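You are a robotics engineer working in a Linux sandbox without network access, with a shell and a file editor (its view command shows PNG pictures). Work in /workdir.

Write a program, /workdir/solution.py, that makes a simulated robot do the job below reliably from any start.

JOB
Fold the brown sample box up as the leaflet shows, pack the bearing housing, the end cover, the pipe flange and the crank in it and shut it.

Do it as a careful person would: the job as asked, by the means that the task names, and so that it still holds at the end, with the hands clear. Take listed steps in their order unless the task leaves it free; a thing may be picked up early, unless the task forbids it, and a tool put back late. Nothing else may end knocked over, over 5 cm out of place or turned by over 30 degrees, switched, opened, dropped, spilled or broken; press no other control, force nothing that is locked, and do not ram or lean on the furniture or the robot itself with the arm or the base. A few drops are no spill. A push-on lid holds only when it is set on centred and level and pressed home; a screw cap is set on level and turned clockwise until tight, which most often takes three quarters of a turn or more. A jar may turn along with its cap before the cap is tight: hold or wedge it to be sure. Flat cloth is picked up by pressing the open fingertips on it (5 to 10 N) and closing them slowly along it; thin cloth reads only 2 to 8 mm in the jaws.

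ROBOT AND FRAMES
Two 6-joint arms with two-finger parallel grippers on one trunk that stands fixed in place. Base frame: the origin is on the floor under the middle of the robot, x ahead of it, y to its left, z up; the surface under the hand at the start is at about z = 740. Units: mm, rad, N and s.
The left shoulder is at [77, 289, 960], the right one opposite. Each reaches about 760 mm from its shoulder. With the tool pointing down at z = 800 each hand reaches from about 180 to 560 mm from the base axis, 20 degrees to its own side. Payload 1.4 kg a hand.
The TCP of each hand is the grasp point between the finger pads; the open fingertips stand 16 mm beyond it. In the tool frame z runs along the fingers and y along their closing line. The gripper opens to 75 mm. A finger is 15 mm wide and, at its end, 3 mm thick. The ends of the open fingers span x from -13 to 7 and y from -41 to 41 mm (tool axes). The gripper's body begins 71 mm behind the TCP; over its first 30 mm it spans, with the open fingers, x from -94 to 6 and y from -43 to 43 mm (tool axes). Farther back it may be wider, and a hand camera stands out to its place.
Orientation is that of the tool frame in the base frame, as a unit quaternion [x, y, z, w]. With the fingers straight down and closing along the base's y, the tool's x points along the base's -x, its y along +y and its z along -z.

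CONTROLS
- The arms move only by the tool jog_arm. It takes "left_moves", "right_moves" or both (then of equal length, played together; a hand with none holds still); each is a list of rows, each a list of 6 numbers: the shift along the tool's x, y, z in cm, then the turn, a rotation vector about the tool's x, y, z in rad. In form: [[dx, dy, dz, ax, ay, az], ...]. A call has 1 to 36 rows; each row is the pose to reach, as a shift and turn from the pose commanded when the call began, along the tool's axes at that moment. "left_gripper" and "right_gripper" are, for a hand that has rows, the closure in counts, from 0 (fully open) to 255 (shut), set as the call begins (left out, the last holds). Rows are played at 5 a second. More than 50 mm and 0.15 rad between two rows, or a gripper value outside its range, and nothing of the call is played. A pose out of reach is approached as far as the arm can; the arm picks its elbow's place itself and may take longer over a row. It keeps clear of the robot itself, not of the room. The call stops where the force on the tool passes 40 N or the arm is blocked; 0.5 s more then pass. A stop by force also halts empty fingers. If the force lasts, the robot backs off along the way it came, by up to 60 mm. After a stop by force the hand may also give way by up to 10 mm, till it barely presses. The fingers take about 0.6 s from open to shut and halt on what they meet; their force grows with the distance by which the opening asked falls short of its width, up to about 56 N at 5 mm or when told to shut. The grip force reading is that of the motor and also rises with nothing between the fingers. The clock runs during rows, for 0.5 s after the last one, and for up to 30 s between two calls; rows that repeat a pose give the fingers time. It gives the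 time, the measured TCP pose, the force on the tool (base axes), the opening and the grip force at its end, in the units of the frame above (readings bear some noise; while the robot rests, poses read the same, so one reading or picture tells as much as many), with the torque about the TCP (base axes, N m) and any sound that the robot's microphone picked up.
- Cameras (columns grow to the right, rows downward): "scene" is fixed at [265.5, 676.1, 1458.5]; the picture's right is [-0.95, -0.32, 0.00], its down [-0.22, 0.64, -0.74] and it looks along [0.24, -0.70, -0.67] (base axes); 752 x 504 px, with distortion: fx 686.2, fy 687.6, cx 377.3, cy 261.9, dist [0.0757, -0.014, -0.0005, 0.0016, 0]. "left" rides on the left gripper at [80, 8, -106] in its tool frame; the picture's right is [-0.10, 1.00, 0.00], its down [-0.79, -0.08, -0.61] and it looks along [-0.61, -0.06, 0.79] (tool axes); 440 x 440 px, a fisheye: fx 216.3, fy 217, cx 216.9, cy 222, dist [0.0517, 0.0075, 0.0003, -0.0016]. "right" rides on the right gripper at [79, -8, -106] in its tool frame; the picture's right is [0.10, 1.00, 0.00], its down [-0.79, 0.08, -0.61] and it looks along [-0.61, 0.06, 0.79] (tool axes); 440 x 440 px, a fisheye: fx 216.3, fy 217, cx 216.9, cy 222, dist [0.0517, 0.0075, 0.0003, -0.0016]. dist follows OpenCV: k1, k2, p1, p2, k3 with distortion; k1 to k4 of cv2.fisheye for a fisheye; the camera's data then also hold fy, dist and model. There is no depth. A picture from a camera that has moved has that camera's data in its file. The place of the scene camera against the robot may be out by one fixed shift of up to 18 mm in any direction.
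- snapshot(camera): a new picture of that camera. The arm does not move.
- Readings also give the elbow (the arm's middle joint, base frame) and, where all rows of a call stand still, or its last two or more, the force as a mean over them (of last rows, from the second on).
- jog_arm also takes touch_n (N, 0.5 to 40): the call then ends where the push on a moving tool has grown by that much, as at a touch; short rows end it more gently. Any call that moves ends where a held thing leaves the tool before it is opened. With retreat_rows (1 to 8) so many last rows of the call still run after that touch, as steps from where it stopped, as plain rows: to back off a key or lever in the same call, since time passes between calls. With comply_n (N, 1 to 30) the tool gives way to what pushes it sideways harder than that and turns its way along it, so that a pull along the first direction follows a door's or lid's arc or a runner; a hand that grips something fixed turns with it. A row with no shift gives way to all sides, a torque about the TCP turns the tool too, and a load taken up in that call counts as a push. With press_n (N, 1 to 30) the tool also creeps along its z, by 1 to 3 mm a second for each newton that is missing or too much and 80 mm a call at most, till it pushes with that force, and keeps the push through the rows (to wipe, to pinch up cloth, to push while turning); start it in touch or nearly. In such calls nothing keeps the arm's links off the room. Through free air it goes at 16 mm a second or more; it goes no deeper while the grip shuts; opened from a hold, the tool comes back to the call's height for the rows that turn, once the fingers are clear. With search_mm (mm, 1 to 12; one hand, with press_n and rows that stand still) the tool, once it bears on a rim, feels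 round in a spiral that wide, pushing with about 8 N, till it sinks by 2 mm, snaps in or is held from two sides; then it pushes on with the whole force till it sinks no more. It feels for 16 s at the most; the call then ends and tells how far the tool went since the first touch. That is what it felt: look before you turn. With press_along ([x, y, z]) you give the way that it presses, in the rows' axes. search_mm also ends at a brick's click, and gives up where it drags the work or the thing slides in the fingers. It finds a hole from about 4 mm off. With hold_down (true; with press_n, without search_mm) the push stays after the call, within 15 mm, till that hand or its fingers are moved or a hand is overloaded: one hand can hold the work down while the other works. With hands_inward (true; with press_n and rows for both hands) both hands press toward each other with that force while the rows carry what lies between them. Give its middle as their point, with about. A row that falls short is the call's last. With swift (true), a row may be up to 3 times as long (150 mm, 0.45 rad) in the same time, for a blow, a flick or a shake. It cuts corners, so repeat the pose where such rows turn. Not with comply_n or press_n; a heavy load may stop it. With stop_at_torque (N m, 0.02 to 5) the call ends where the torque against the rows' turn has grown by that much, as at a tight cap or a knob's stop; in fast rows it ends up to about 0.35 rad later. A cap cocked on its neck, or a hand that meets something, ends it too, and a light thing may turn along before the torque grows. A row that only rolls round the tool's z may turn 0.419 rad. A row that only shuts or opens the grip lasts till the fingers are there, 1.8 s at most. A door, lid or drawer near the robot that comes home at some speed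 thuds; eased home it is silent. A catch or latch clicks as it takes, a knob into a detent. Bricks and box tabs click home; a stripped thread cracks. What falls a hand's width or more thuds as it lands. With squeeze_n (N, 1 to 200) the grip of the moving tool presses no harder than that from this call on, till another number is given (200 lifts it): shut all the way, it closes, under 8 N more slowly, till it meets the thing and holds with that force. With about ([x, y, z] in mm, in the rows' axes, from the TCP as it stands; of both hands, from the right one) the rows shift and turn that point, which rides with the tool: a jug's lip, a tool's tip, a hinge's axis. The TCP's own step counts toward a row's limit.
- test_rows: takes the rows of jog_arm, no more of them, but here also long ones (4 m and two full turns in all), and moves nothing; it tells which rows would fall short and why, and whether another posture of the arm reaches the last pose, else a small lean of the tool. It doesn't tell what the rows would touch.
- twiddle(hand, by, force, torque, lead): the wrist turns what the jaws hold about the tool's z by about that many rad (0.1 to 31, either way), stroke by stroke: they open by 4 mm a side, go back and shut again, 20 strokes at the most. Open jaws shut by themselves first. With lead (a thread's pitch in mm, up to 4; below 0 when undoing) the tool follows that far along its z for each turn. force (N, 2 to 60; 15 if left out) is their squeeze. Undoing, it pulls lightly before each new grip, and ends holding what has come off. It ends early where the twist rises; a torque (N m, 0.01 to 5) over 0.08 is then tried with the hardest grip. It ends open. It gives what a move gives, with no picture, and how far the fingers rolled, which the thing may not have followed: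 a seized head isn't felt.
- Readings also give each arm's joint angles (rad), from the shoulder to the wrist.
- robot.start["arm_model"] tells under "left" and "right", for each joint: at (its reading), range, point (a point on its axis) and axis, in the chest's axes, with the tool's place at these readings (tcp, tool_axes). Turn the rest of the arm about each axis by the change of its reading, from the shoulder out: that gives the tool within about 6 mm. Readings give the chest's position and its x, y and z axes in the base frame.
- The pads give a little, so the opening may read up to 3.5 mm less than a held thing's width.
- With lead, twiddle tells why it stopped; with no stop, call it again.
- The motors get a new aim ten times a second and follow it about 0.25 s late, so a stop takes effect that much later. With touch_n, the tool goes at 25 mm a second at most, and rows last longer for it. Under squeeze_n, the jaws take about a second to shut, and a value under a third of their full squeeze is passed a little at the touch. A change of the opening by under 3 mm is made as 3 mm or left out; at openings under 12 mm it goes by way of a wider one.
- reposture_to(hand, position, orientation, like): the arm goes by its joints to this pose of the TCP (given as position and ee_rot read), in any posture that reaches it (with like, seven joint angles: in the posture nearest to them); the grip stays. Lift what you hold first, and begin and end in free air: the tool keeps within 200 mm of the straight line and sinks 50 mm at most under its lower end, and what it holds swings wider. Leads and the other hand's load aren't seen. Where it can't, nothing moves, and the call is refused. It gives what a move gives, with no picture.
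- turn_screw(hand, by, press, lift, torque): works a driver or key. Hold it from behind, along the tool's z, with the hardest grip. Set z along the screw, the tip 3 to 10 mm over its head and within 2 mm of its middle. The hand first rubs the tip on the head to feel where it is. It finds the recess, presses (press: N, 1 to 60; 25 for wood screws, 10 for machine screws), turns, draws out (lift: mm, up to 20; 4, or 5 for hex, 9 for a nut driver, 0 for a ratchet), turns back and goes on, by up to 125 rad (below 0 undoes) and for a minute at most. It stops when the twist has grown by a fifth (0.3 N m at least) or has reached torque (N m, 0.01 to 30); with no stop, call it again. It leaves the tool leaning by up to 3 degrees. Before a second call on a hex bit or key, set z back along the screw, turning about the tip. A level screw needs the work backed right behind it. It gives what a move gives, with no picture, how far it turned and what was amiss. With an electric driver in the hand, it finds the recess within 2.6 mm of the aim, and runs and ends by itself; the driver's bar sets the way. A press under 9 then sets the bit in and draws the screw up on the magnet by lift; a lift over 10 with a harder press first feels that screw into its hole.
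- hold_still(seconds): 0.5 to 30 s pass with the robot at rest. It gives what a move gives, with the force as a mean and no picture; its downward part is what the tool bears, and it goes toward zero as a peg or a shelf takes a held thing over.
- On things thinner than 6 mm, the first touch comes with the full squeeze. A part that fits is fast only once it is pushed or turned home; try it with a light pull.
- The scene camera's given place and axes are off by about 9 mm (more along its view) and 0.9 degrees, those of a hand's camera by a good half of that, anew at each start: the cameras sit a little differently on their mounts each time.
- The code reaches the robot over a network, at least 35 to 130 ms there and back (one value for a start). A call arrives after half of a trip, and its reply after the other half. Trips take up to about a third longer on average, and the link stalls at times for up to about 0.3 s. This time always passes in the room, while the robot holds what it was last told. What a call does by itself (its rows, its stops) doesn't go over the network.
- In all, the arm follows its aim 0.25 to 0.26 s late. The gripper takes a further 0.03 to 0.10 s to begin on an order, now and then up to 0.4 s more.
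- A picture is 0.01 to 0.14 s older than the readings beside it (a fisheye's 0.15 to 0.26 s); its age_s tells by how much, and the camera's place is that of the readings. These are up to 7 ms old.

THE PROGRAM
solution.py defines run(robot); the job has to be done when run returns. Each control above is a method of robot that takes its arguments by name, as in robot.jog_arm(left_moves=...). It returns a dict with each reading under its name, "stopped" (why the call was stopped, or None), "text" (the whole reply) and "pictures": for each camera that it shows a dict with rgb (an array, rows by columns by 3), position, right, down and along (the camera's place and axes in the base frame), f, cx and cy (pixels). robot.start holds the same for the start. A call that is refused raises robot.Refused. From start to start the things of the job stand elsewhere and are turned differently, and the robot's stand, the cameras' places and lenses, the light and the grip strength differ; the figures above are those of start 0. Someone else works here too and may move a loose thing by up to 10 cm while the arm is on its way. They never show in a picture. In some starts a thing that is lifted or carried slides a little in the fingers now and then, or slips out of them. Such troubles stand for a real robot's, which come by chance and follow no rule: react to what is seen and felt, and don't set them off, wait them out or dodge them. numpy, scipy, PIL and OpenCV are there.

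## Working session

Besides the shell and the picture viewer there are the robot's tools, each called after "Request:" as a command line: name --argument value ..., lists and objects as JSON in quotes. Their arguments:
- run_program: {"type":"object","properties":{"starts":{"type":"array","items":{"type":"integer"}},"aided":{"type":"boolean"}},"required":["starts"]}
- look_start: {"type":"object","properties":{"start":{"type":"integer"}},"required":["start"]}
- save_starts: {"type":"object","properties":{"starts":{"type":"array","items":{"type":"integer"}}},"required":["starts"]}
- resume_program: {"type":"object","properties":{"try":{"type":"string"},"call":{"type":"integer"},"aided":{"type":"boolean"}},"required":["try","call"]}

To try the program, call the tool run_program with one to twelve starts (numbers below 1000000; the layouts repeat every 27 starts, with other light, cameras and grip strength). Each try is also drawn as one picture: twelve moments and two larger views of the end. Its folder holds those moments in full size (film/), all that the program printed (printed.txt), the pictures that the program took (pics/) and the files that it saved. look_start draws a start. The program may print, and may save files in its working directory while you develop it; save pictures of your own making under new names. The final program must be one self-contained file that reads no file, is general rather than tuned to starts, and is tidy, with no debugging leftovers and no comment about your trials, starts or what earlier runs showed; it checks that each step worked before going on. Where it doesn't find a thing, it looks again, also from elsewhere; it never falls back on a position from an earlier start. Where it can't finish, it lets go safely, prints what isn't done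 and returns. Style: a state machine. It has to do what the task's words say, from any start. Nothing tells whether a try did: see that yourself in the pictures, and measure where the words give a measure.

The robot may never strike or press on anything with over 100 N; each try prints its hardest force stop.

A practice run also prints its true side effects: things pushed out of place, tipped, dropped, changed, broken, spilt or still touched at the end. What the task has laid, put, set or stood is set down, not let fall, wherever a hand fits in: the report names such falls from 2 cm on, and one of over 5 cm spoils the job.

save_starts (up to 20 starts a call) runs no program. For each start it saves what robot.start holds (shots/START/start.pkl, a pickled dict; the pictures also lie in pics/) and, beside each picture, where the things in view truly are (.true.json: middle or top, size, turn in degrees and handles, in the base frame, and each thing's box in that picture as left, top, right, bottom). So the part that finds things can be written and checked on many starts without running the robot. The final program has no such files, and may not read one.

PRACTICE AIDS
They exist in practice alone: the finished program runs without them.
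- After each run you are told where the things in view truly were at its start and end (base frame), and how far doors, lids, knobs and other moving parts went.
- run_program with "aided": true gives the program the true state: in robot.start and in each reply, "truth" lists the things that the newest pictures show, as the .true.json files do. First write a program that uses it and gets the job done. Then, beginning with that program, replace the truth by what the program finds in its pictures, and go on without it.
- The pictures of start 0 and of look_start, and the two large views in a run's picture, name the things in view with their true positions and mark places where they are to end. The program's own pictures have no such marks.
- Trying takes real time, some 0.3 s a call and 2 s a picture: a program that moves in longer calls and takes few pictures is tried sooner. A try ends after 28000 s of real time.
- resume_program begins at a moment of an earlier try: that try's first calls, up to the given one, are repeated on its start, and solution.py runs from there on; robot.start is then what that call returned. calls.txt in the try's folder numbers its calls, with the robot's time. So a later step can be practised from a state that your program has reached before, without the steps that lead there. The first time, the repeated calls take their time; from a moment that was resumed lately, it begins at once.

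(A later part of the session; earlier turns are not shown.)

```bash
cd /workdir && cat src/x_dev.py src/f_parts.py src/e_cal.py
```

```text
import pickle, traceback, time, glob, copy
np.set_printoptions(precision=1,suppress=True,linewidth=220)
LOG=[];VIEWS=[];OUT=open('dbg.txt','w');G={};T0=time.time()
def P(*a,**k): print(*a,file=OUT,**k);OUT.flush()
_call=Rig.call
def tname(n): return n.replace('brown sample box','').replace('lid wing','wing').replace('lid flap','flap').strip() or 'box'
def call(self,control,**k):
    G['g']=self
    try: r=_call(self,control,**k)
    except Exception as e:
        P('   REFUSED',control,str(e)[:300]);raise
    self.truth=getattr(self,'truth',{})
    if 'truth' in r:
        self.fresh={tname(t['name']):t for t in r['truth']};self.truth.update(self.fresh)
    if 'clock' in r: self.last=r
    if r.get('stopped'): P('   STOP',len(LOG)+1,r['stopped'][:200])
    for key,v in r.items():
        if ('sound' in key or 'heard' in key or 'microphone' in key) and v: P('   SOUND',key,v)
    LOG.append(dict(name=control,args=k,r={a:b for a,b in r.items() if a!='pictures'},q={h.name:h.q.copy() for h in self.hands.values()},sent={h.name:h.sent_q.copy() for h in self.hands.values()},travel={h.name:h.travel.copy() for h in self.hands.values()}))
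    return r
Rig.call=call
_vinit=View.__init__
def vinit(self,picture,hand):
    _vinit(self,picture,hand);g=G['g']
    pic=dict(picture);pic['rgb']=cv2.imencode('.png',np.ascontiguousarray(picture['rgb']))[1]
    VIEWS.append(dict(call=len(LOG),pic=pic,hand=hand.name,state={k:copy.deepcopy(v) for k,v in hand.__dict__.items() if k not in('chain','load')},truth=copy.deepcopy(g.truth),fresh=copy.deepcopy(getattr(g,'fresh',{})),tag=G.get('tag')))
View.__init__=vinit
SHORT={'left side':'LS','right side':'RS','left front ear':'LF','right front ear':'RF','left back ear':'LB','right back ear':'RB','front wall':'F','wall top':'T','inner wall':'I','back wall':'B','lid':'L','left wing':'LW','right wing':'RW','flap':'FL'}
def truebox(truth,fresh):
    b=truth['box'];A=[(0,0)];Bp=[b['centre'][:2]]
    for n,p in PANELS.items():
        if n in fresh and p.parent=='base': A.append(p.hinge[:2,3]);Bp.append(fresh[n]['pivot'][:2])
    A,Bp=np.array(A,float),np.array(Bp,float);yaw=b['yaw']
    if len(A)>2:
        a,c=A-A.mean(0),Bp-Bp.mean(0);yaw=np.degrees(np.arctan2((a[:,0]*c[:,1]-a[:,1]*c[:,0]).sum(),(a*c).sum()))
    r=rot_z(yaw);o=Bp.mean(0)-r[:2,:2]@A.mean(0)
    return Box(pose((*o,740),r),{n:truth[n]['now'] for n in SHORT if n in truth})
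def save():
    pickle.dump(LOG,open('log.pkl','wb'));pickle.dump(VIEWS,open('views.pkl','wb'))
    pickle.dump(STATES,open('states.pkl','wb'))
STATES={};MODE=dict(fix=True,stop=None,resume=None)
def REP(hand,tag,point=TIP):
    j=G.get('job');b=j.folder.box if j else None
    p=apply(hand.pose,point);f=hand.push(point)
    if b is not None: p=apply(inverse(b.place),p);f=b.place[:3,:3].T@f
    P('     ',len(LOG)+G.get('base',0),hand.name[0],tag,p,'F',f,'w',round(hand.width,1))
def fmt(b): return f'({b.place[0,3]:.0f},{b.place[1,3]:.0f},{heading(b.place[:,0]):.1f}) '+' '.join(f'{SHORT[n]}{b.angles[n]:.0f}' for n in SHORT if abs(b.angles[n])>1.5)
_measure=measure
def measure(box,hoped,views,wide):
    t=time.process_time();r=_measure(box,hoped,views,wide)
    VIEWS[-1].setdefault('measure',[]).append(dict(place=box.place,angles=box.angles,hoped=dict(hoped),wide=wide,n=len(views),out=(r[0].place,r[0].angles,r[1])))
    P(f'    measure wide={wide} share {r[1]:.2f} {time.process_time()-t:.1f}s');return r
_look=Eyes.look
def look(self,box,hoped,focus):
    g=self.rig
    try: seen=_look(self,box,hoped,focus)
    except Trouble as e:
        if not(MODE['fix'] and 'box' in g.truth and 'made out' in str(e)): raise
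        seen=None
    if seen: P('    seen',fmt(seen))
    if 'box' in g.truth:
        t=truebox(g.truth,g.fresh);j=G['job']
        if seen and not any(v>5 for v in t.angles.values()): j.gauge=seen.place@inverse(t.place)
        t.place=getattr(j,'gauge',np.eye(4))@t.place;P('    true',fmt(t))
        if seen:
            d={SHORT[n]:round(seen.angles[n]-t.angles[n]) for n in SHORT if abs(seen.angles[n]-t.angles[n])>5}
            e=gap(seen.place,t.place)
            if d or e[0]>4 or e[1]>1.5: P('    OFF',d,np.round(e,1))
        if MODE['fix']:
            if not seen or e[0]>12 or e[1]>4: P('    FIXED ALL');return t
            big={n:t.angles[n] for n in SHORT if abs(seen.angles[n]-t.angles[n])>9}
            if big: P('    FIXED',list(big));seen=seen.bent(big)
    return seen
Eyes.look=look
_cal=Eyes.calibrate
def cal(self,box):
    P('    rough',fmt(box));r=_cal(self,box);P('    cal',fmt(r),'limit',self.limit)
    if 'box' in self.rig.truth: P('    true',fmt(truebox(self.rig.truth,self.rig.fresh)))
    return r
Eyes.calibrate=cal
_cl=Eyes.close_look
def cl(self,hand,part,place):
    r=_cl(self,hand,part,place);t=self.rig.truth.get(part.name)
    P('    part',part.name,'far',place[:2,3],'close',None if r is None else (r[:2,3],round(heading(r[:,0]))),'true',t and (t['centre'],t['yaw']));return r
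Eyes.close_look=cl
def freeze(j):
    return copy.deepcopy(dict(state=j.state,passes=j.passes,places={p.name:v for p,v in j.places.items()},packed={p.name:v for p,v in j.packed.items()},seen=j.seen,
        box=j.folder.box and (j.folder.box.place,j.folder.box.angles),hoped=j.folder.hoped,limit=j.eyes.limit,headroom=j.rig.headroom,truth=getattr(j.rig,'truth',{}),
        hands={n:{k:v for k,v in h.__dict__.items() if k not in('chain','load')} for n,h in j.rig.hands.items()},
        extra={k:v for k,v in j.__dict__.items() if k not in('rig','eyes','folder','packer','state','passes','places','packed','seen')},
        start={k:v for k,v in G['start'].items() if k!='pictures'}))
def thaw(robot,s):
    class R: start=s['start']
    j=Job(R);j.rig.robot=robot;by={p.name:p for p in PARTS};G['start']=s['start']
    j.state,j.seen=s['state'],s['seen'];j.passes.update(s['passes']);j.passes[j.state]-=1
    j.places={by[k]:v for k,v in s['places'].items()};j.packed={by[k]:v for k,v in s['packed'].items()}
    j.folder.box=s['box'] and Box(*s['box']);j.folder.hoped=s['hoped'];j.eyes.limit=s['limit'];j.rig.headroom=s['headroom'];j.rig.truth=s['truth']
    for n,h in j.rig.hands.items(): h.__dict__.update(s['hands'][n])
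    j.__dict__.update(s['extra']);return j
class Halt(Exception): pass
_step=Job.step
def step(self):
    n=len(LOG)+G.get('base',0);G['tag']=self.state;STATES.setdefault(n,freeze(self))
    if MODE['stop'] and MODE['stop'](self): raise Halt()
    P(f"{n} t={getattr(self.rig,'last',{}).get('clock',0):.0f} {self.state} #{self.passes[self.state]}");_step(self);save()
Job.step=step
for _n in('lift','sweep','tuck_ear','roll_in','raise_lid','lower_lid','press_lid'):
    def _w(f,n):
        def w(self,*a,**k):
            P('   >',n,*[x.name if isinstance(x,Hand) else x for x in a if isinstance(x,(Hand,str))]);return f(self,*a,**k)
        return w
    setattr(Folder,_n,_w(getattr(Folder,_n),_n))
def run(robot):
    if MODE['resume']:
        d,n=MODE['resume'];G['base']=n;j=thaw(robot,pickle.load(open(f'/workdir/runs/{d}/states.pkl','rb'))[n])
    else: G['start']=robot.start;j=Job(robot)
    G['job']=j
    try: MODE.get('main',Job.run)(j)
    except Halt: P('halted')
    except Exception: P(traceback.format_exc());print(traceback.format_exc()[-300:])
    P('END',j.state,list(j.passes.values()),'calls',len(LOG),'clock',j.rig.last['clock'],'real',round(time.time()-T0));save()


# ---------------------------------------------------------------- seeing the parts

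PLATE, BOSS = 7.5, 22.0                             # heights of a part's plate and of its boss
GRAIN, PATCH = 1.25, 34                             # a likeness's cell, and half its side in cells


def circle(radius, centre=(0, 0), count=20):
    angles = np.linspace(0, 360, count, endpoint=False)
    return np.c_[cosd(angles), sind(angles)] * radius + centre


class Part:
    """A plate with bolt holes and a round boss; period is the turn after which it looks the same."""

    def __init__(self, name, outline, holes, boss, diameter, bore, period):
        self.name, self.outline, self.holes = name, np.array(outline, float), np.array(holes, float)
        self.boss, self.diameter, self.bore, self.period = vec(boss, 0, 0), diameter, bore, period

    def likeness(self, yaw, slant):
        """Its shading on the plane of its plate, where each mm of height shows shifted by slant."""
        image, r = np.zeros((4 * PATCH + 2, 4 * PATCH + 2), np.float32), rot_z(yaw)[:2, :2]

        def paint(points, heights, shade):
            points = np.vstack([points @ r.T + slant * (z - PLATE) for z in heights])
            cv2.fillConvexPoly(image, cv2.convexHull(np.int32((points / GRAIN + PATCH + 0.25) * 16)), shade, shift=3)

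        paint(self.outline, (0, PLATE), -0.45)
        paint(self.outline, (PLATE,), 0.68)
        for hole in self.holes:
            paint(circle(2.2, hole), (PLATE,), -0.1)
        paint(circle(self.diameter / 2, self.boss[:2]), (PLATE, BOSS), 0.35)
        paint(circle(self.diameter / 2, self.boss[:2]), (BOSS,), 1.0)
        if self.bore:
            paint(circle(self.bore / 2, self.boss[:2]), (BOSS,), 0.15)
        return detail(cv2.resize(image, None, fx=0.5, fy=0.5, interpolation=cv2.INTER_AREA), 1.25)


PARTS = (
    Part("bearing housing", circle(24), circle(20, count=3), 0, 34, 22, 120),
    Part("end cover", symmetric([(20, -22.5), (22.5, -20), (22.5, 20), (20, 22.5)]),
         symmetric([(17, -17), (17, 17)]), 0, 32, 0, 90),
    Part("pipe flange", symmetric([(3, -21.5), (32.5, -4), (32.5, 4), (3, 21.5)]),
         symmetric([(22.5, 0)]), 0, 28, 16, 180),
    Part("crank", [(-31.5, -11), (-27, -15), (31.5, -9), (31.5, 9), (-27, 15), (-31.5, 11)],
         [(23, 0)], -15, 27, 14, 360),
)


def detail(image, blur):
    return cv2.GaussianBlur(image, (0, 0), blur) - cv2.GaussianBlur(image, (0, 0), 8)


def bare_light(view):
    """The picture's brightness, with the card and the gripper painted over in the tone around them."""
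    bare = view.valid * (cv2.dilate(view.card, np.ones((3, 3))) < 0.5)
    around = cv2.GaussianBlur(view.light * bare, (0, 0), 12) / (cv2.GaussianBlur(bare, (0, 0), 12) + 1e-6)
    return np.where(bare > 0, view.light, around), bare


def spot_parts(view, most=14):
    """What stands out from the table like a part: (how alike, part, place) for each part at each such spot."""
    light, bare = bare_light(view)
    flat, eye = view.mapped(light, PLATE), view.camera[:3, 3]
    surround = cv2.medianBlur(np.uint8(np.clip((flat - 3) * 90, 0, 255)), 25) / 90 + 3
    blobs = cv2.GaussianBlur(np.float32(flat - surround), (0, 0), 2.2)
    sought = ((view.mapped(cv2.erode(bare, np.ones((3, 3))), PLATE) > 0.99) & (MAP_X > 160) & (blobs > 0.03)
              & (np.hypot(MAP_X - eye[0], MAP_Y - eye[1]) < 1.5 * (eye[2] - TABLE)))
    peaks = np.argwhere(sought & (blobs == ndimage.maximum_filter(blobs, 11)))
    steps = np.arange(-PATCH - 18, PATCH + 19) * GRAIN
    found = []
    for row, column in sorted(peaks, key=lambda peak: -blobs[tuple(peak)])[:most]:
        spot = vec(MAP_X[row, column], MAP_Y[row, column], TABLE + PLATE)
        grid = spot + np.dstack([*np.meshgrid(steps, steps), np.zeros((len(steps),) * 2)])
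        patch = detail(sample(light, view.project(grid)), 0.5)
        slant = (spot - eye)[:2] / (eye[2] - TABLE - BOSS)
        for part in PARTS:
            matches = []
            for yaw in range(0, part.period, 15):
                _, alike, _, cell = cv2.minMaxLoc(cv2.matchTemplate(patch, part.likeness(yaw, slant),
                                                                    cv2.TM_CCOEFF_NORMED))
                matches.append((alike, yaw, grid[cell[1] + PATCH, cell[0] + PATCH, :2]))
            alike, yaw, centre = max(matches, key=lambda match: match[0])
            found.append((alike, part, pose((*centre, TABLE), rot_z(yaw))))
    return found


def identify(found, least=0.6):
    """The places of the parts, the most alike first: each part once, and no two at one spot."""
    places = {}
    for alike, part, place in sorted(found, key=lambda entry: -entry[0]):
        if alike > least and part not in places and all(gap(place, other)[0] > 35 for other in places.values()):
            places[part] = place
    return places


# ---------------------------------------------------------------- calibration

# Fingertips (x, y, height), the camera's heading and the lean about x and y, for the left hand.
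CALIBRATION_POSES = ((400, 150, 100, 120, 0, 0), (280, 200, 90, 70, -25, -15), (440, 60, 180, 80, -15, 0),
                     (320, 20, 70, 90, 25, -25), (350, 130, 80, 180, 20, 0), (440, 20, 150, 245, -25, 0),
                     (280, -10, 110, 210, -15, -25), (280, 200, 100, 215, -25, -15), (330, 170, 170, 170, 0, 0))
# How far off the joints' zeros, the camera's seat, the shoulder's place and the joints' play may be.
CALIBRATION_SPREAD = np.r_[[1.0] * 3, [4.0] * 3, [5.0] * 3, [0.7] * 3, [10.0] * 3, [0.3] * 6]


def calibrate(sightings, touches):
    """Sets the errors of both arms from their views of the flat blank and their touches on it.

    A sighting is a view with its camera's pose in the blank's frame; a touch is a hand with its joint angles.
    Returns the blank's place and the largest misfit (mm) among most of the sightings."""
    hands = sorted({view.hand for view, _ in sightings}, key=lambda hand: hand.name)
    first, seen = sightings[0]
    guess = first.camera @ inverse(seen)

    def misfits(x):
        place = pose((*x[:2], TABLE), rot_z(x[2]))
        for hand, values in zip(hands, x[3:].reshape(len(hands), -1) * CALIBRATION_SPREAD):
            hand.offsets, hand.mount = np.radians(values[:6]), nudge(values[6:12])
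            hand.shift, hand.backlash = values[12:15], np.radians(values[15:])
        errors = []
        for view, seen in sightings:
            view.settle()
            off = view.seat @ inverse(view.camera) @ place @ seen @ inverse(view.seat)
            errors.append(np.r_[off[:3, 3], 100 * log_rot(off[:3, :3])])
        return place, np.array(errors)

    def residuals(x):
        errors = misfits(x)[1]
        heights = [2 * (apply(hand.true_pose(q), TIP)[2] - TABLE - CARD + 0.5) for hand, q in touches]
        return np.r_[errors.ravel(), x[3:], heights]

    x = np.r_[guess[:2, 3], heading(guess[:, 0]), np.zeros(len(hands) * len(CALIBRATION_SPREAD))]
    x = optimize.least_squares(residuals, x, loss="soft_l1", f_scale=3.0, ftol=1e-4).x
    place, errors = misfits(x)
    return place, np.percentile(np.linalg.norm(errors[:, :3], axis=1), 85)
```

```bash
cd /workdir && cat src/d_see.py; ls runs | tail -20
```

```text
# ---------------------------------------------------------------- seeing the box

NAMES = list(PANELS)
CELL = 4.0                                          # of the map that pictures are laid out on
MAP_X, MAP_Y = np.meshgrid(np.arange(0, 960, CELL), np.arange(-640, 640, CELL))
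MAP_CORNER = vec(MAP_X[0, 0], MAP_Y[0, 0])


def sample(image, pixels):
    pixels = np.asarray(pixels, np.float32)
    rows = pixels.reshape(len(pixels), -1, 2)
    return cv2.remap(image, rows, None, cv2.INTER_LINEAR, borderMode=cv2.BORDER_REPLICATE).reshape(pixels.shape[:-1])


def border_points(outline, spacing):
    """Points along a polygon's sides, with the outward normal at each."""
    points, normals = [], []
    winding = np.sign(cv2.contourArea(np.float32(outline), oriented=True))
    for a, b in zip(outline, np.roll(outline, -1, axis=0)):
        length = np.linalg.norm(b - a)
        if length > 9:
            way = (b - a) / length
            for s in np.linspace(3, length - 3, max(2, int(length / spacing))):
                points.append(a + s * way)
                normals.append(winding * vec(way[1], -way[0]))
    return np.array(points), np.array(normals)


def blank_raster():
    """Which panel lies at each half millimetre of the flat blank."""
    raster = np.full((1000, 600), -1, np.int16)
    for index, panel in enumerate(PANELS.values()):
        cv2.fillPoly(raster, [np.int32((panel.outline + RASTER_ORIGIN) * 2)], index)
    return raster


RASTER_ORIGIN = vec(150, 180)
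RASTER = blank_raster()
BORDERS = {name: border_points(panel.outline, 5.0) for name, panel in PANELS.items()}


class View:
    """A picture from a hand's camera, taken with the fingers shut."""

    def __init__(self, picture, hand):
        self.hand, self.q, self.travel = hand, hand.q.copy(), hand.travel.copy()
        axes = orthonormal(np.transpose([picture["right"], picture["down"], picture["along"]]))
        self.seat = inverse(hand.reading) @ pose(picture["position"], axes)
        self.focal, self.centre = vec(picture["f"], picture["fy"]), vec(picture["cx"], picture["cy"])
        self.bearings = np.linspace(0, 1.4, 300)
        self.radii = self.bearings * np.polyval([*picture["dist"][::-1], 1], self.bearings ** 2)
        rgb = cv2.GaussianBlur(np.float32(picture["rgb"]), (0, 0), 0.7)
        self.valid = self.clear_pixels(rgb.shape[:2])
        red, blue = rgb[..., 0], rgb[..., 2]
        grey = np.percentile(((red + 1) / (blue + 1))[self.valid > 0], 20)
        self.brown = red - grey * blue
        self.card = np.clip((self.brown / (red + grey * blue + 15) - 0.08) / 0.1, 0, 1)
        self.light = np.log(rgb.mean(axis=2) + 8)
        self.settle()

    def settle(self):
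        """Puts the camera where the arm's calibration has it."""
        hand = self.hand
        self.camera = hand.true_pose(self.q + hand.backlash * self.travel) @ hand.mount @ self.seat

    def clear_pixels(self, shape):
        """One where neither the gripper nor the lens's rim is in the way."""
        valid = cv2.circle(np.zeros(shape, np.float32), (shape[1] // 2, shape[0] // 2), 233, 1, -1)
        corners = [(x, side * y, z) for side in (1, -1) for x, y, z in ((10, 7, 19), (8, 31, -62), (-60, 45, -62))]
        hull = np.int32(self.project(corners, self.seat))
        cv2.fillConvexPoly(valid, cv2.convexHull(hull), 0)
        valid[hull[1, 1] + 16:] = valid[0] = valid[:, 0] = valid[:, -1] = 0
        return valid

    def project(self, points, camera=None):
        local = apply(inverse(self.camera if camera is None else camera), points)
        off_axis = np.linalg.norm(local[..., :2], axis=-1) + 1e-9
        radius = np.interp(np.arctan2(off_axis, local[..., 2]), self.bearings, self.radii)
        return local[..., :2] * (radius / off_axis)[..., None] * self.focal + self.centre

    def rays(self, pixels):
        flat = (pixels - self.centre) / self.focal
        radius = np.linalg.norm(flat, axis=-1, keepdims=True) + 1e-9
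        bearing = np.interp(radius, self.radii, self.bearings)
        return np.concatenate([flat / radius * np.sin(bearing), np.cos(bearing)], axis=-1) @ self.camera[:3, :3].T

    def mapped(self, image, height=0.0):
        """An image of this view laid out on the map, as if all of it were that high above the table."""
        return sample(image, self.project(np.dstack([MAP_X, MAP_Y, np.full_like(MAP_X, TABLE + height)])))


def ranges(frame, index, eye, rays):
    """How far each ray goes before it meets one panel."""
    local = inverse(frame)
    eye, rays = apply(local, eye), rays @ local[:3, :3].T
    reach = (CARD * (eye[2] > CARD / 2) - eye[2]) / (rays[:, 2] + 1e-12)
    cells = np.clip((eye[:2] + reach[:, None] * rays[:, :2] + RASTER_ORIGIN) * 2, 0, (599, 999)).astype(int)
    return np.where((RASTER[cells[:, 1], cells[:, 0]] == index) & (reach > 0), reach, np.inf)


def nearest(reaches):
    """The panel that each ray meets first, or -1."""
    return np.where(np.isfinite(reaches.min(axis=0)), reaches.argmin(axis=0), -1)


def cast(frames, eye, rays):
    return np.array([ranges(frame, index, eye, rays) for index, frame in enumerate(frames)])


def locate(box, views, turns, reach):
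    """Turns and shifts the box to where it covers most of the brown and least of the rest."""
    maps = [view.mapped((2 * view.card - 1) * view.valid) for view in views]
    half = 90
    near = np.hypot(MAP_X - box.place[0, 3], MAP_Y - box.place[1, 3]) <= reach
    found = []
    for angle in turns:
        turned = Box(box.place @ pose(rotation=rot_z(angle)), box.angles)
        corners = [turned.corners(name) for name in PANELS]
        score = 0
        for view, brown in zip(views, maps):
            eye, shadow = view.camera[:3, 3], np.zeros((2 * half + 1, 2 * half + 1), np.float32)
            for points in corners:
                fallen = eye + (points - eye) * (eye[2] - TABLE) / np.maximum(eye[2] - points[:, 2:], 30)
                cv2.fillPoly(shadow, [np.int32(((fallen - box.place[:3, 3])[:, :2] / CELL + half) * 8)], 1, shift=3)
            score = score + cv2.filter2D(brown, -1, shadow, borderType=cv2.BORDER_CONSTANT)
        best = np.unravel_index(np.where(near, score, -np.inf).argmax(), near.shape)
        found.append((score[best], pose((MAP_X[best], MAP_Y[best], TABLE), turned.place[:3, :3])))
    return Box(max(found, key=lambda entry: entry[0])[1], box.angles)


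class Shading:
    """Tells how badly a box explains what is brown in the pictures and how that is shaded."""

    def __init__(self, box, views):
        self.views, self.cache = [], {}
        for view in views:
            pixels = np.argwhere(view.valid[::2, ::2] > 0)[:, ::-1] * 2
            rays, eye = view.rays(pixels), view.camera[:3, 3]
            low, high = (apply(inverse(box.place), eye + rays * (TABLE + z - eye[2]) / rays[:, 2:]) for z in (0, 100))
            near = (rays[:, 2] < 0) & np.any([np.all(np.abs(p[:, :2] - (0, 65)) < (165, 255), axis=1)
                                              for p in (low, high)], axis=0)
            column, row = pixels[near].T
            self.views.append((eye, rays[near], view.card[row, column], view.light[row, column]))

    def cost(self, box):
        for index, name in enumerate(NAMES):
            frame = box.frame(name)
            if index not in self.cache or not np.array_equal(frame, self.cache[index][0]):
                self.cache[index] = frame, [ranges(frame, index, eye, rays) for eye, rays, _, _ in self.views]
        total = 0.0
        for i, (_, _, card, light) in enumerate(self.views):
            label = nearest(np.array([self.cache[index][1][i] for index in range(len(NAMES))])) + 1
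            mean = np.bincount(label, card * light) / (np.bincount(label, card) + 1e-6)
            uneven = np.minimum(((light - mean[label]) / 0.35) ** 2, 0.8)
            total += np.where(label > 0, 1 - card + card * uneven, card).sum()
        return total

    def scan(self, box, name, angles):
        return min((box.bent({name: angle}) for angle in angles), key=self.cost)


def match_edges(box, view, window):
    """Looks for the box's edges within so many pixels of where they are expected.

    Returns the panel, the point and the plane that it is seen in for each match, and how many were expected."""
    eye, frames = view.camera[:3, 3], [box.frame(name) for name in NAMES]
    owner, points, outward, faces = [], [], [], []
    for index, (frame, (flat, normals)) in enumerate(zip(frames, BORDERS.values())):
        inner = apply(inverse(frame), eye)[2] > CARD / 2
        owner += [index] * len(flat)
        points.append(apply(frame, np.insert(flat, 2, CARD * inner, axis=1)))
        outward.append(normals @ frame[:3, :2].T)
        faces.append(frame[:3, 2] * (1 if inner else -1))
    owner, points, outward, faces = np.array(owner), np.vstack(points), np.vstack(outward), np.array(faces)
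    tangents, pixels = np.cross(faces[owner], outward), view.project(points)
    normals = unit(view.project(points + tangents) - pixels + 1e-9)[:, ::-1] * (1, -1)
    normals *= np.sign(((view.project(points + outward) - pixels) * normals).sum(axis=1))[:, None]
    inside, beyond = (cast(frames, eye, view.rays(pixels + s * normals)) for s in (-3, 3))
    behind = nearest(beyond)
    open_air = behind < 0
    stands_out = (((faces[owner] * faces[behind]).sum(axis=1) < 0.85)
                  & (beyond.min(axis=0) > np.linalg.norm(points - eye, axis=1) - 8))
    steps = np.arange(-window - 3, window + 3.1, 0.5)
    lines = pixels[:, None] + steps[:, None] * normals[:, None]
    usable = (nearest(inside) == owner) & (open_air | stands_out) & (sample(view.valid, lines).min(axis=1) > 0.99)
    if not usable.any():
        return owner[usable], points[usable], points[usable], 0
    owner, points, tangents, pixels, normals, lines, open_air, behind = (
        v[usable] for v in (owner, points, tangents, pixels, normals, lines, open_air, behind))
    brown, light, card = (sample(image, lines) for image in (view.brown, view.light, view.card))
    darker, lit = light[:, 4:-8] - light[:, 8:-4], (faces[owner, 2] - faces[behind, 2])[:, None]
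    crease = np.where(np.abs(lit) > 0.35, darker * np.sign(lit), np.abs(darker)) / 0.07 * card[:, 12:] * card[:, :-12]
    outline = (brown[:, 4:-8] - brown[:, 8:-4]) / 4 * card[:, :-12] * (card[:, 12:] < 0.5)
    strength = np.where(open_air[:, None], outline, crease)
    rows, best = np.arange(len(owner)), (strength * (1 - 0.4 * (steps[6:-6] / window) ** 2)).argmax(axis=1)
    best = np.clip(best, 1, strength.shape[1] - 2)
    before, peak, after = (strength[rows, best + k] for k in (-1, 0, 1))
    offset = steps[6 + best] + 0.25 * np.clip((after - before) / np.maximum(2 * peak - before - after, 1e-6), -2, 2)
    planes = unit(np.cross(view.rays(pixels + offset[:, None] * normals), tangents))
    found = peak > 1
    return owner[found], points[found], planes[found], len(owner)


def align(box, views, doubts, wobble, windows):
    """Fits the box's place, the creases in doubt (by so many degrees) and the cameras to the edges seen.

    Wobble is how far (mm, degrees) a camera may be off. Returns the box and the share of edges that fit."""
    names = list(doubts)
    spread = np.r_[20, 20, 10, list(doubts.values()), np.tile(np.repeat(wobble, 3), len(views))]
    moved, share = np.zeros(len(spread)), 0.0
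    carried = np.array([[name in lineage(panel) for name in names] for panel in NAMES], float)
    for window in windows:
        slopes, errors, expected = [], [], 0
        for i, view in enumerate(views):
            owner, points, planes, count = match_edges(box, view, window)
            sight = points - view.camera[:3, 3]
            planes = planes * view.focal[0] / np.linalg.norm(sight, axis=1, keepdims=True)
            slope = np.zeros((len(points), len(spread)))
            slope[:, :2] = planes[:, :2]
            slope[:, 2] = np.radians(np.cross(points - box.place[:3, 3], planes)[:, 2])
            for k, name in enumerate(names):
                hinge = box.hinge(name)
                slope[:, 3 + k] = np.radians(np.cross(points - hinge[:3, 3], planes) @ hinge[:3, 1]) * carried[owner, k]
            first = 3 + len(names) + 6 * i
            slope[:, first:first + 6] = -np.c_[planes, np.radians(np.cross(sight, planes))]
            slopes.append(slope)
            errors.append((planes * sight).sum(axis=1))
            expected += count
        slopes, errors, step = np.vstack(slopes), np.concatenate(errors), np.zeros(len(spread))
        for scale in np.geomspace(window, window / 5, 6):
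            weighted = slopes.T * 0.3 / (1 + ((errors + slopes @ step) / scale) ** 2) ** 2
            step = -np.linalg.solve(weighted @ slopes + np.diag(spread ** -2.0), weighted @ errors + moved / spread ** 2)
        moved += step
        share = (np.abs(errors + slopes @ step) < 1.5).sum() / max(expected, 100)
        box = Box(pose(box.place[:3, 3] + (*step[:2], 0), rot_z(step[2]) @ box.place[:3, :3]),
                  box.angles | {name: box.angles[name] + step[3 + k] for k, name in enumerate(names)})
        for view, change in zip(views, step[3 + len(names):].reshape(-1, 6)):
            view.camera = pose(view.camera[:3, 3] + change[:3], exp_rot(np.radians(change[3:])) @ view.camera[:3, :3])
    return box, share


def measure(box, hoped, views, wide):
    """The box in these views, and the share of its edges that fit. A wide search also finds it far from its place."""
    guesses = [box.bent(hoped), box] if hoped else [box]
    rough = locate(guesses[0], views, *((range(-90, 91, 6), 300) if wide else (range(-8, 9, 4), 60)))
    placed = []
    for guess in guesses + [rough]:
        for view in views:
            view.settle()
        placed.append((*align(guess, views, {}, WOBBLE, (10, 6, 4)), [view.camera for view in views]))
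    best, _, cameras = max(placed, key=lambda entry: entry[1])
    for view, camera in zip(views, cameras):
        view.camera = camera
    shading, scanned = Shading(best, views), []
    for guess in guesses:
        guess = Box(best.place, guess.angles)
        for name in hoped:
            guess = shading.scan(guess, name, np.arange(-60 if "ear" in name else 0, 120, 5))
        for name in hoped:
            guess = shading.scan(guess, name, guess.angles[name] + np.arange(-10, 11, 2))
        scanned.append(guess)
    best = min(scanned, key=shading.cost)
    doubts = {name: 8.0 if name in hoped else 4.0 for name in NAMES if name in hoped or best.angles[name]}
    return align(best, views, doubts, WOBBLE, (5, 4, 3, 3))


def free_depth(views):
    """The x at which something white, such as the leaflet, begins beyond the box."""
    white, seen = np.zeros_like(MAP_X), np.zeros_like(MAP_X)
    lane = (np.abs(MAP_Y) < 280) & (MAP_X > 480)
    for view in views:
        valid, light = view.mapped(view.valid) > 0.99, view.mapped(view.light)
        table = valid & (view.mapped(view.card) < 0.5) & (np.abs(MAP_Y) < 400) & (np.abs(MAP_X - 450) < 110)
        if table.sum() > 500:
            white += valid & (light > np.median(light[table]) + 0.4) & (view.mapped(view.card) < 0.5)
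            seen += valid
    solid = ndimage.binary_opening(lane & (white > 0.6 * seen) & (seen > 1), np.ones((15, 5)))
    return float(MAP_X[solid].min(initial=800))
054_start1
054_start11
054_start24
054_start3
055_start0
055_start10
055_start11
055_start3
056_start3
057_start0
057_start10
057_start11
057_start3
058_start3
059_start3
060_start3
061_start0
061_start10
061_start11
061_start3
```

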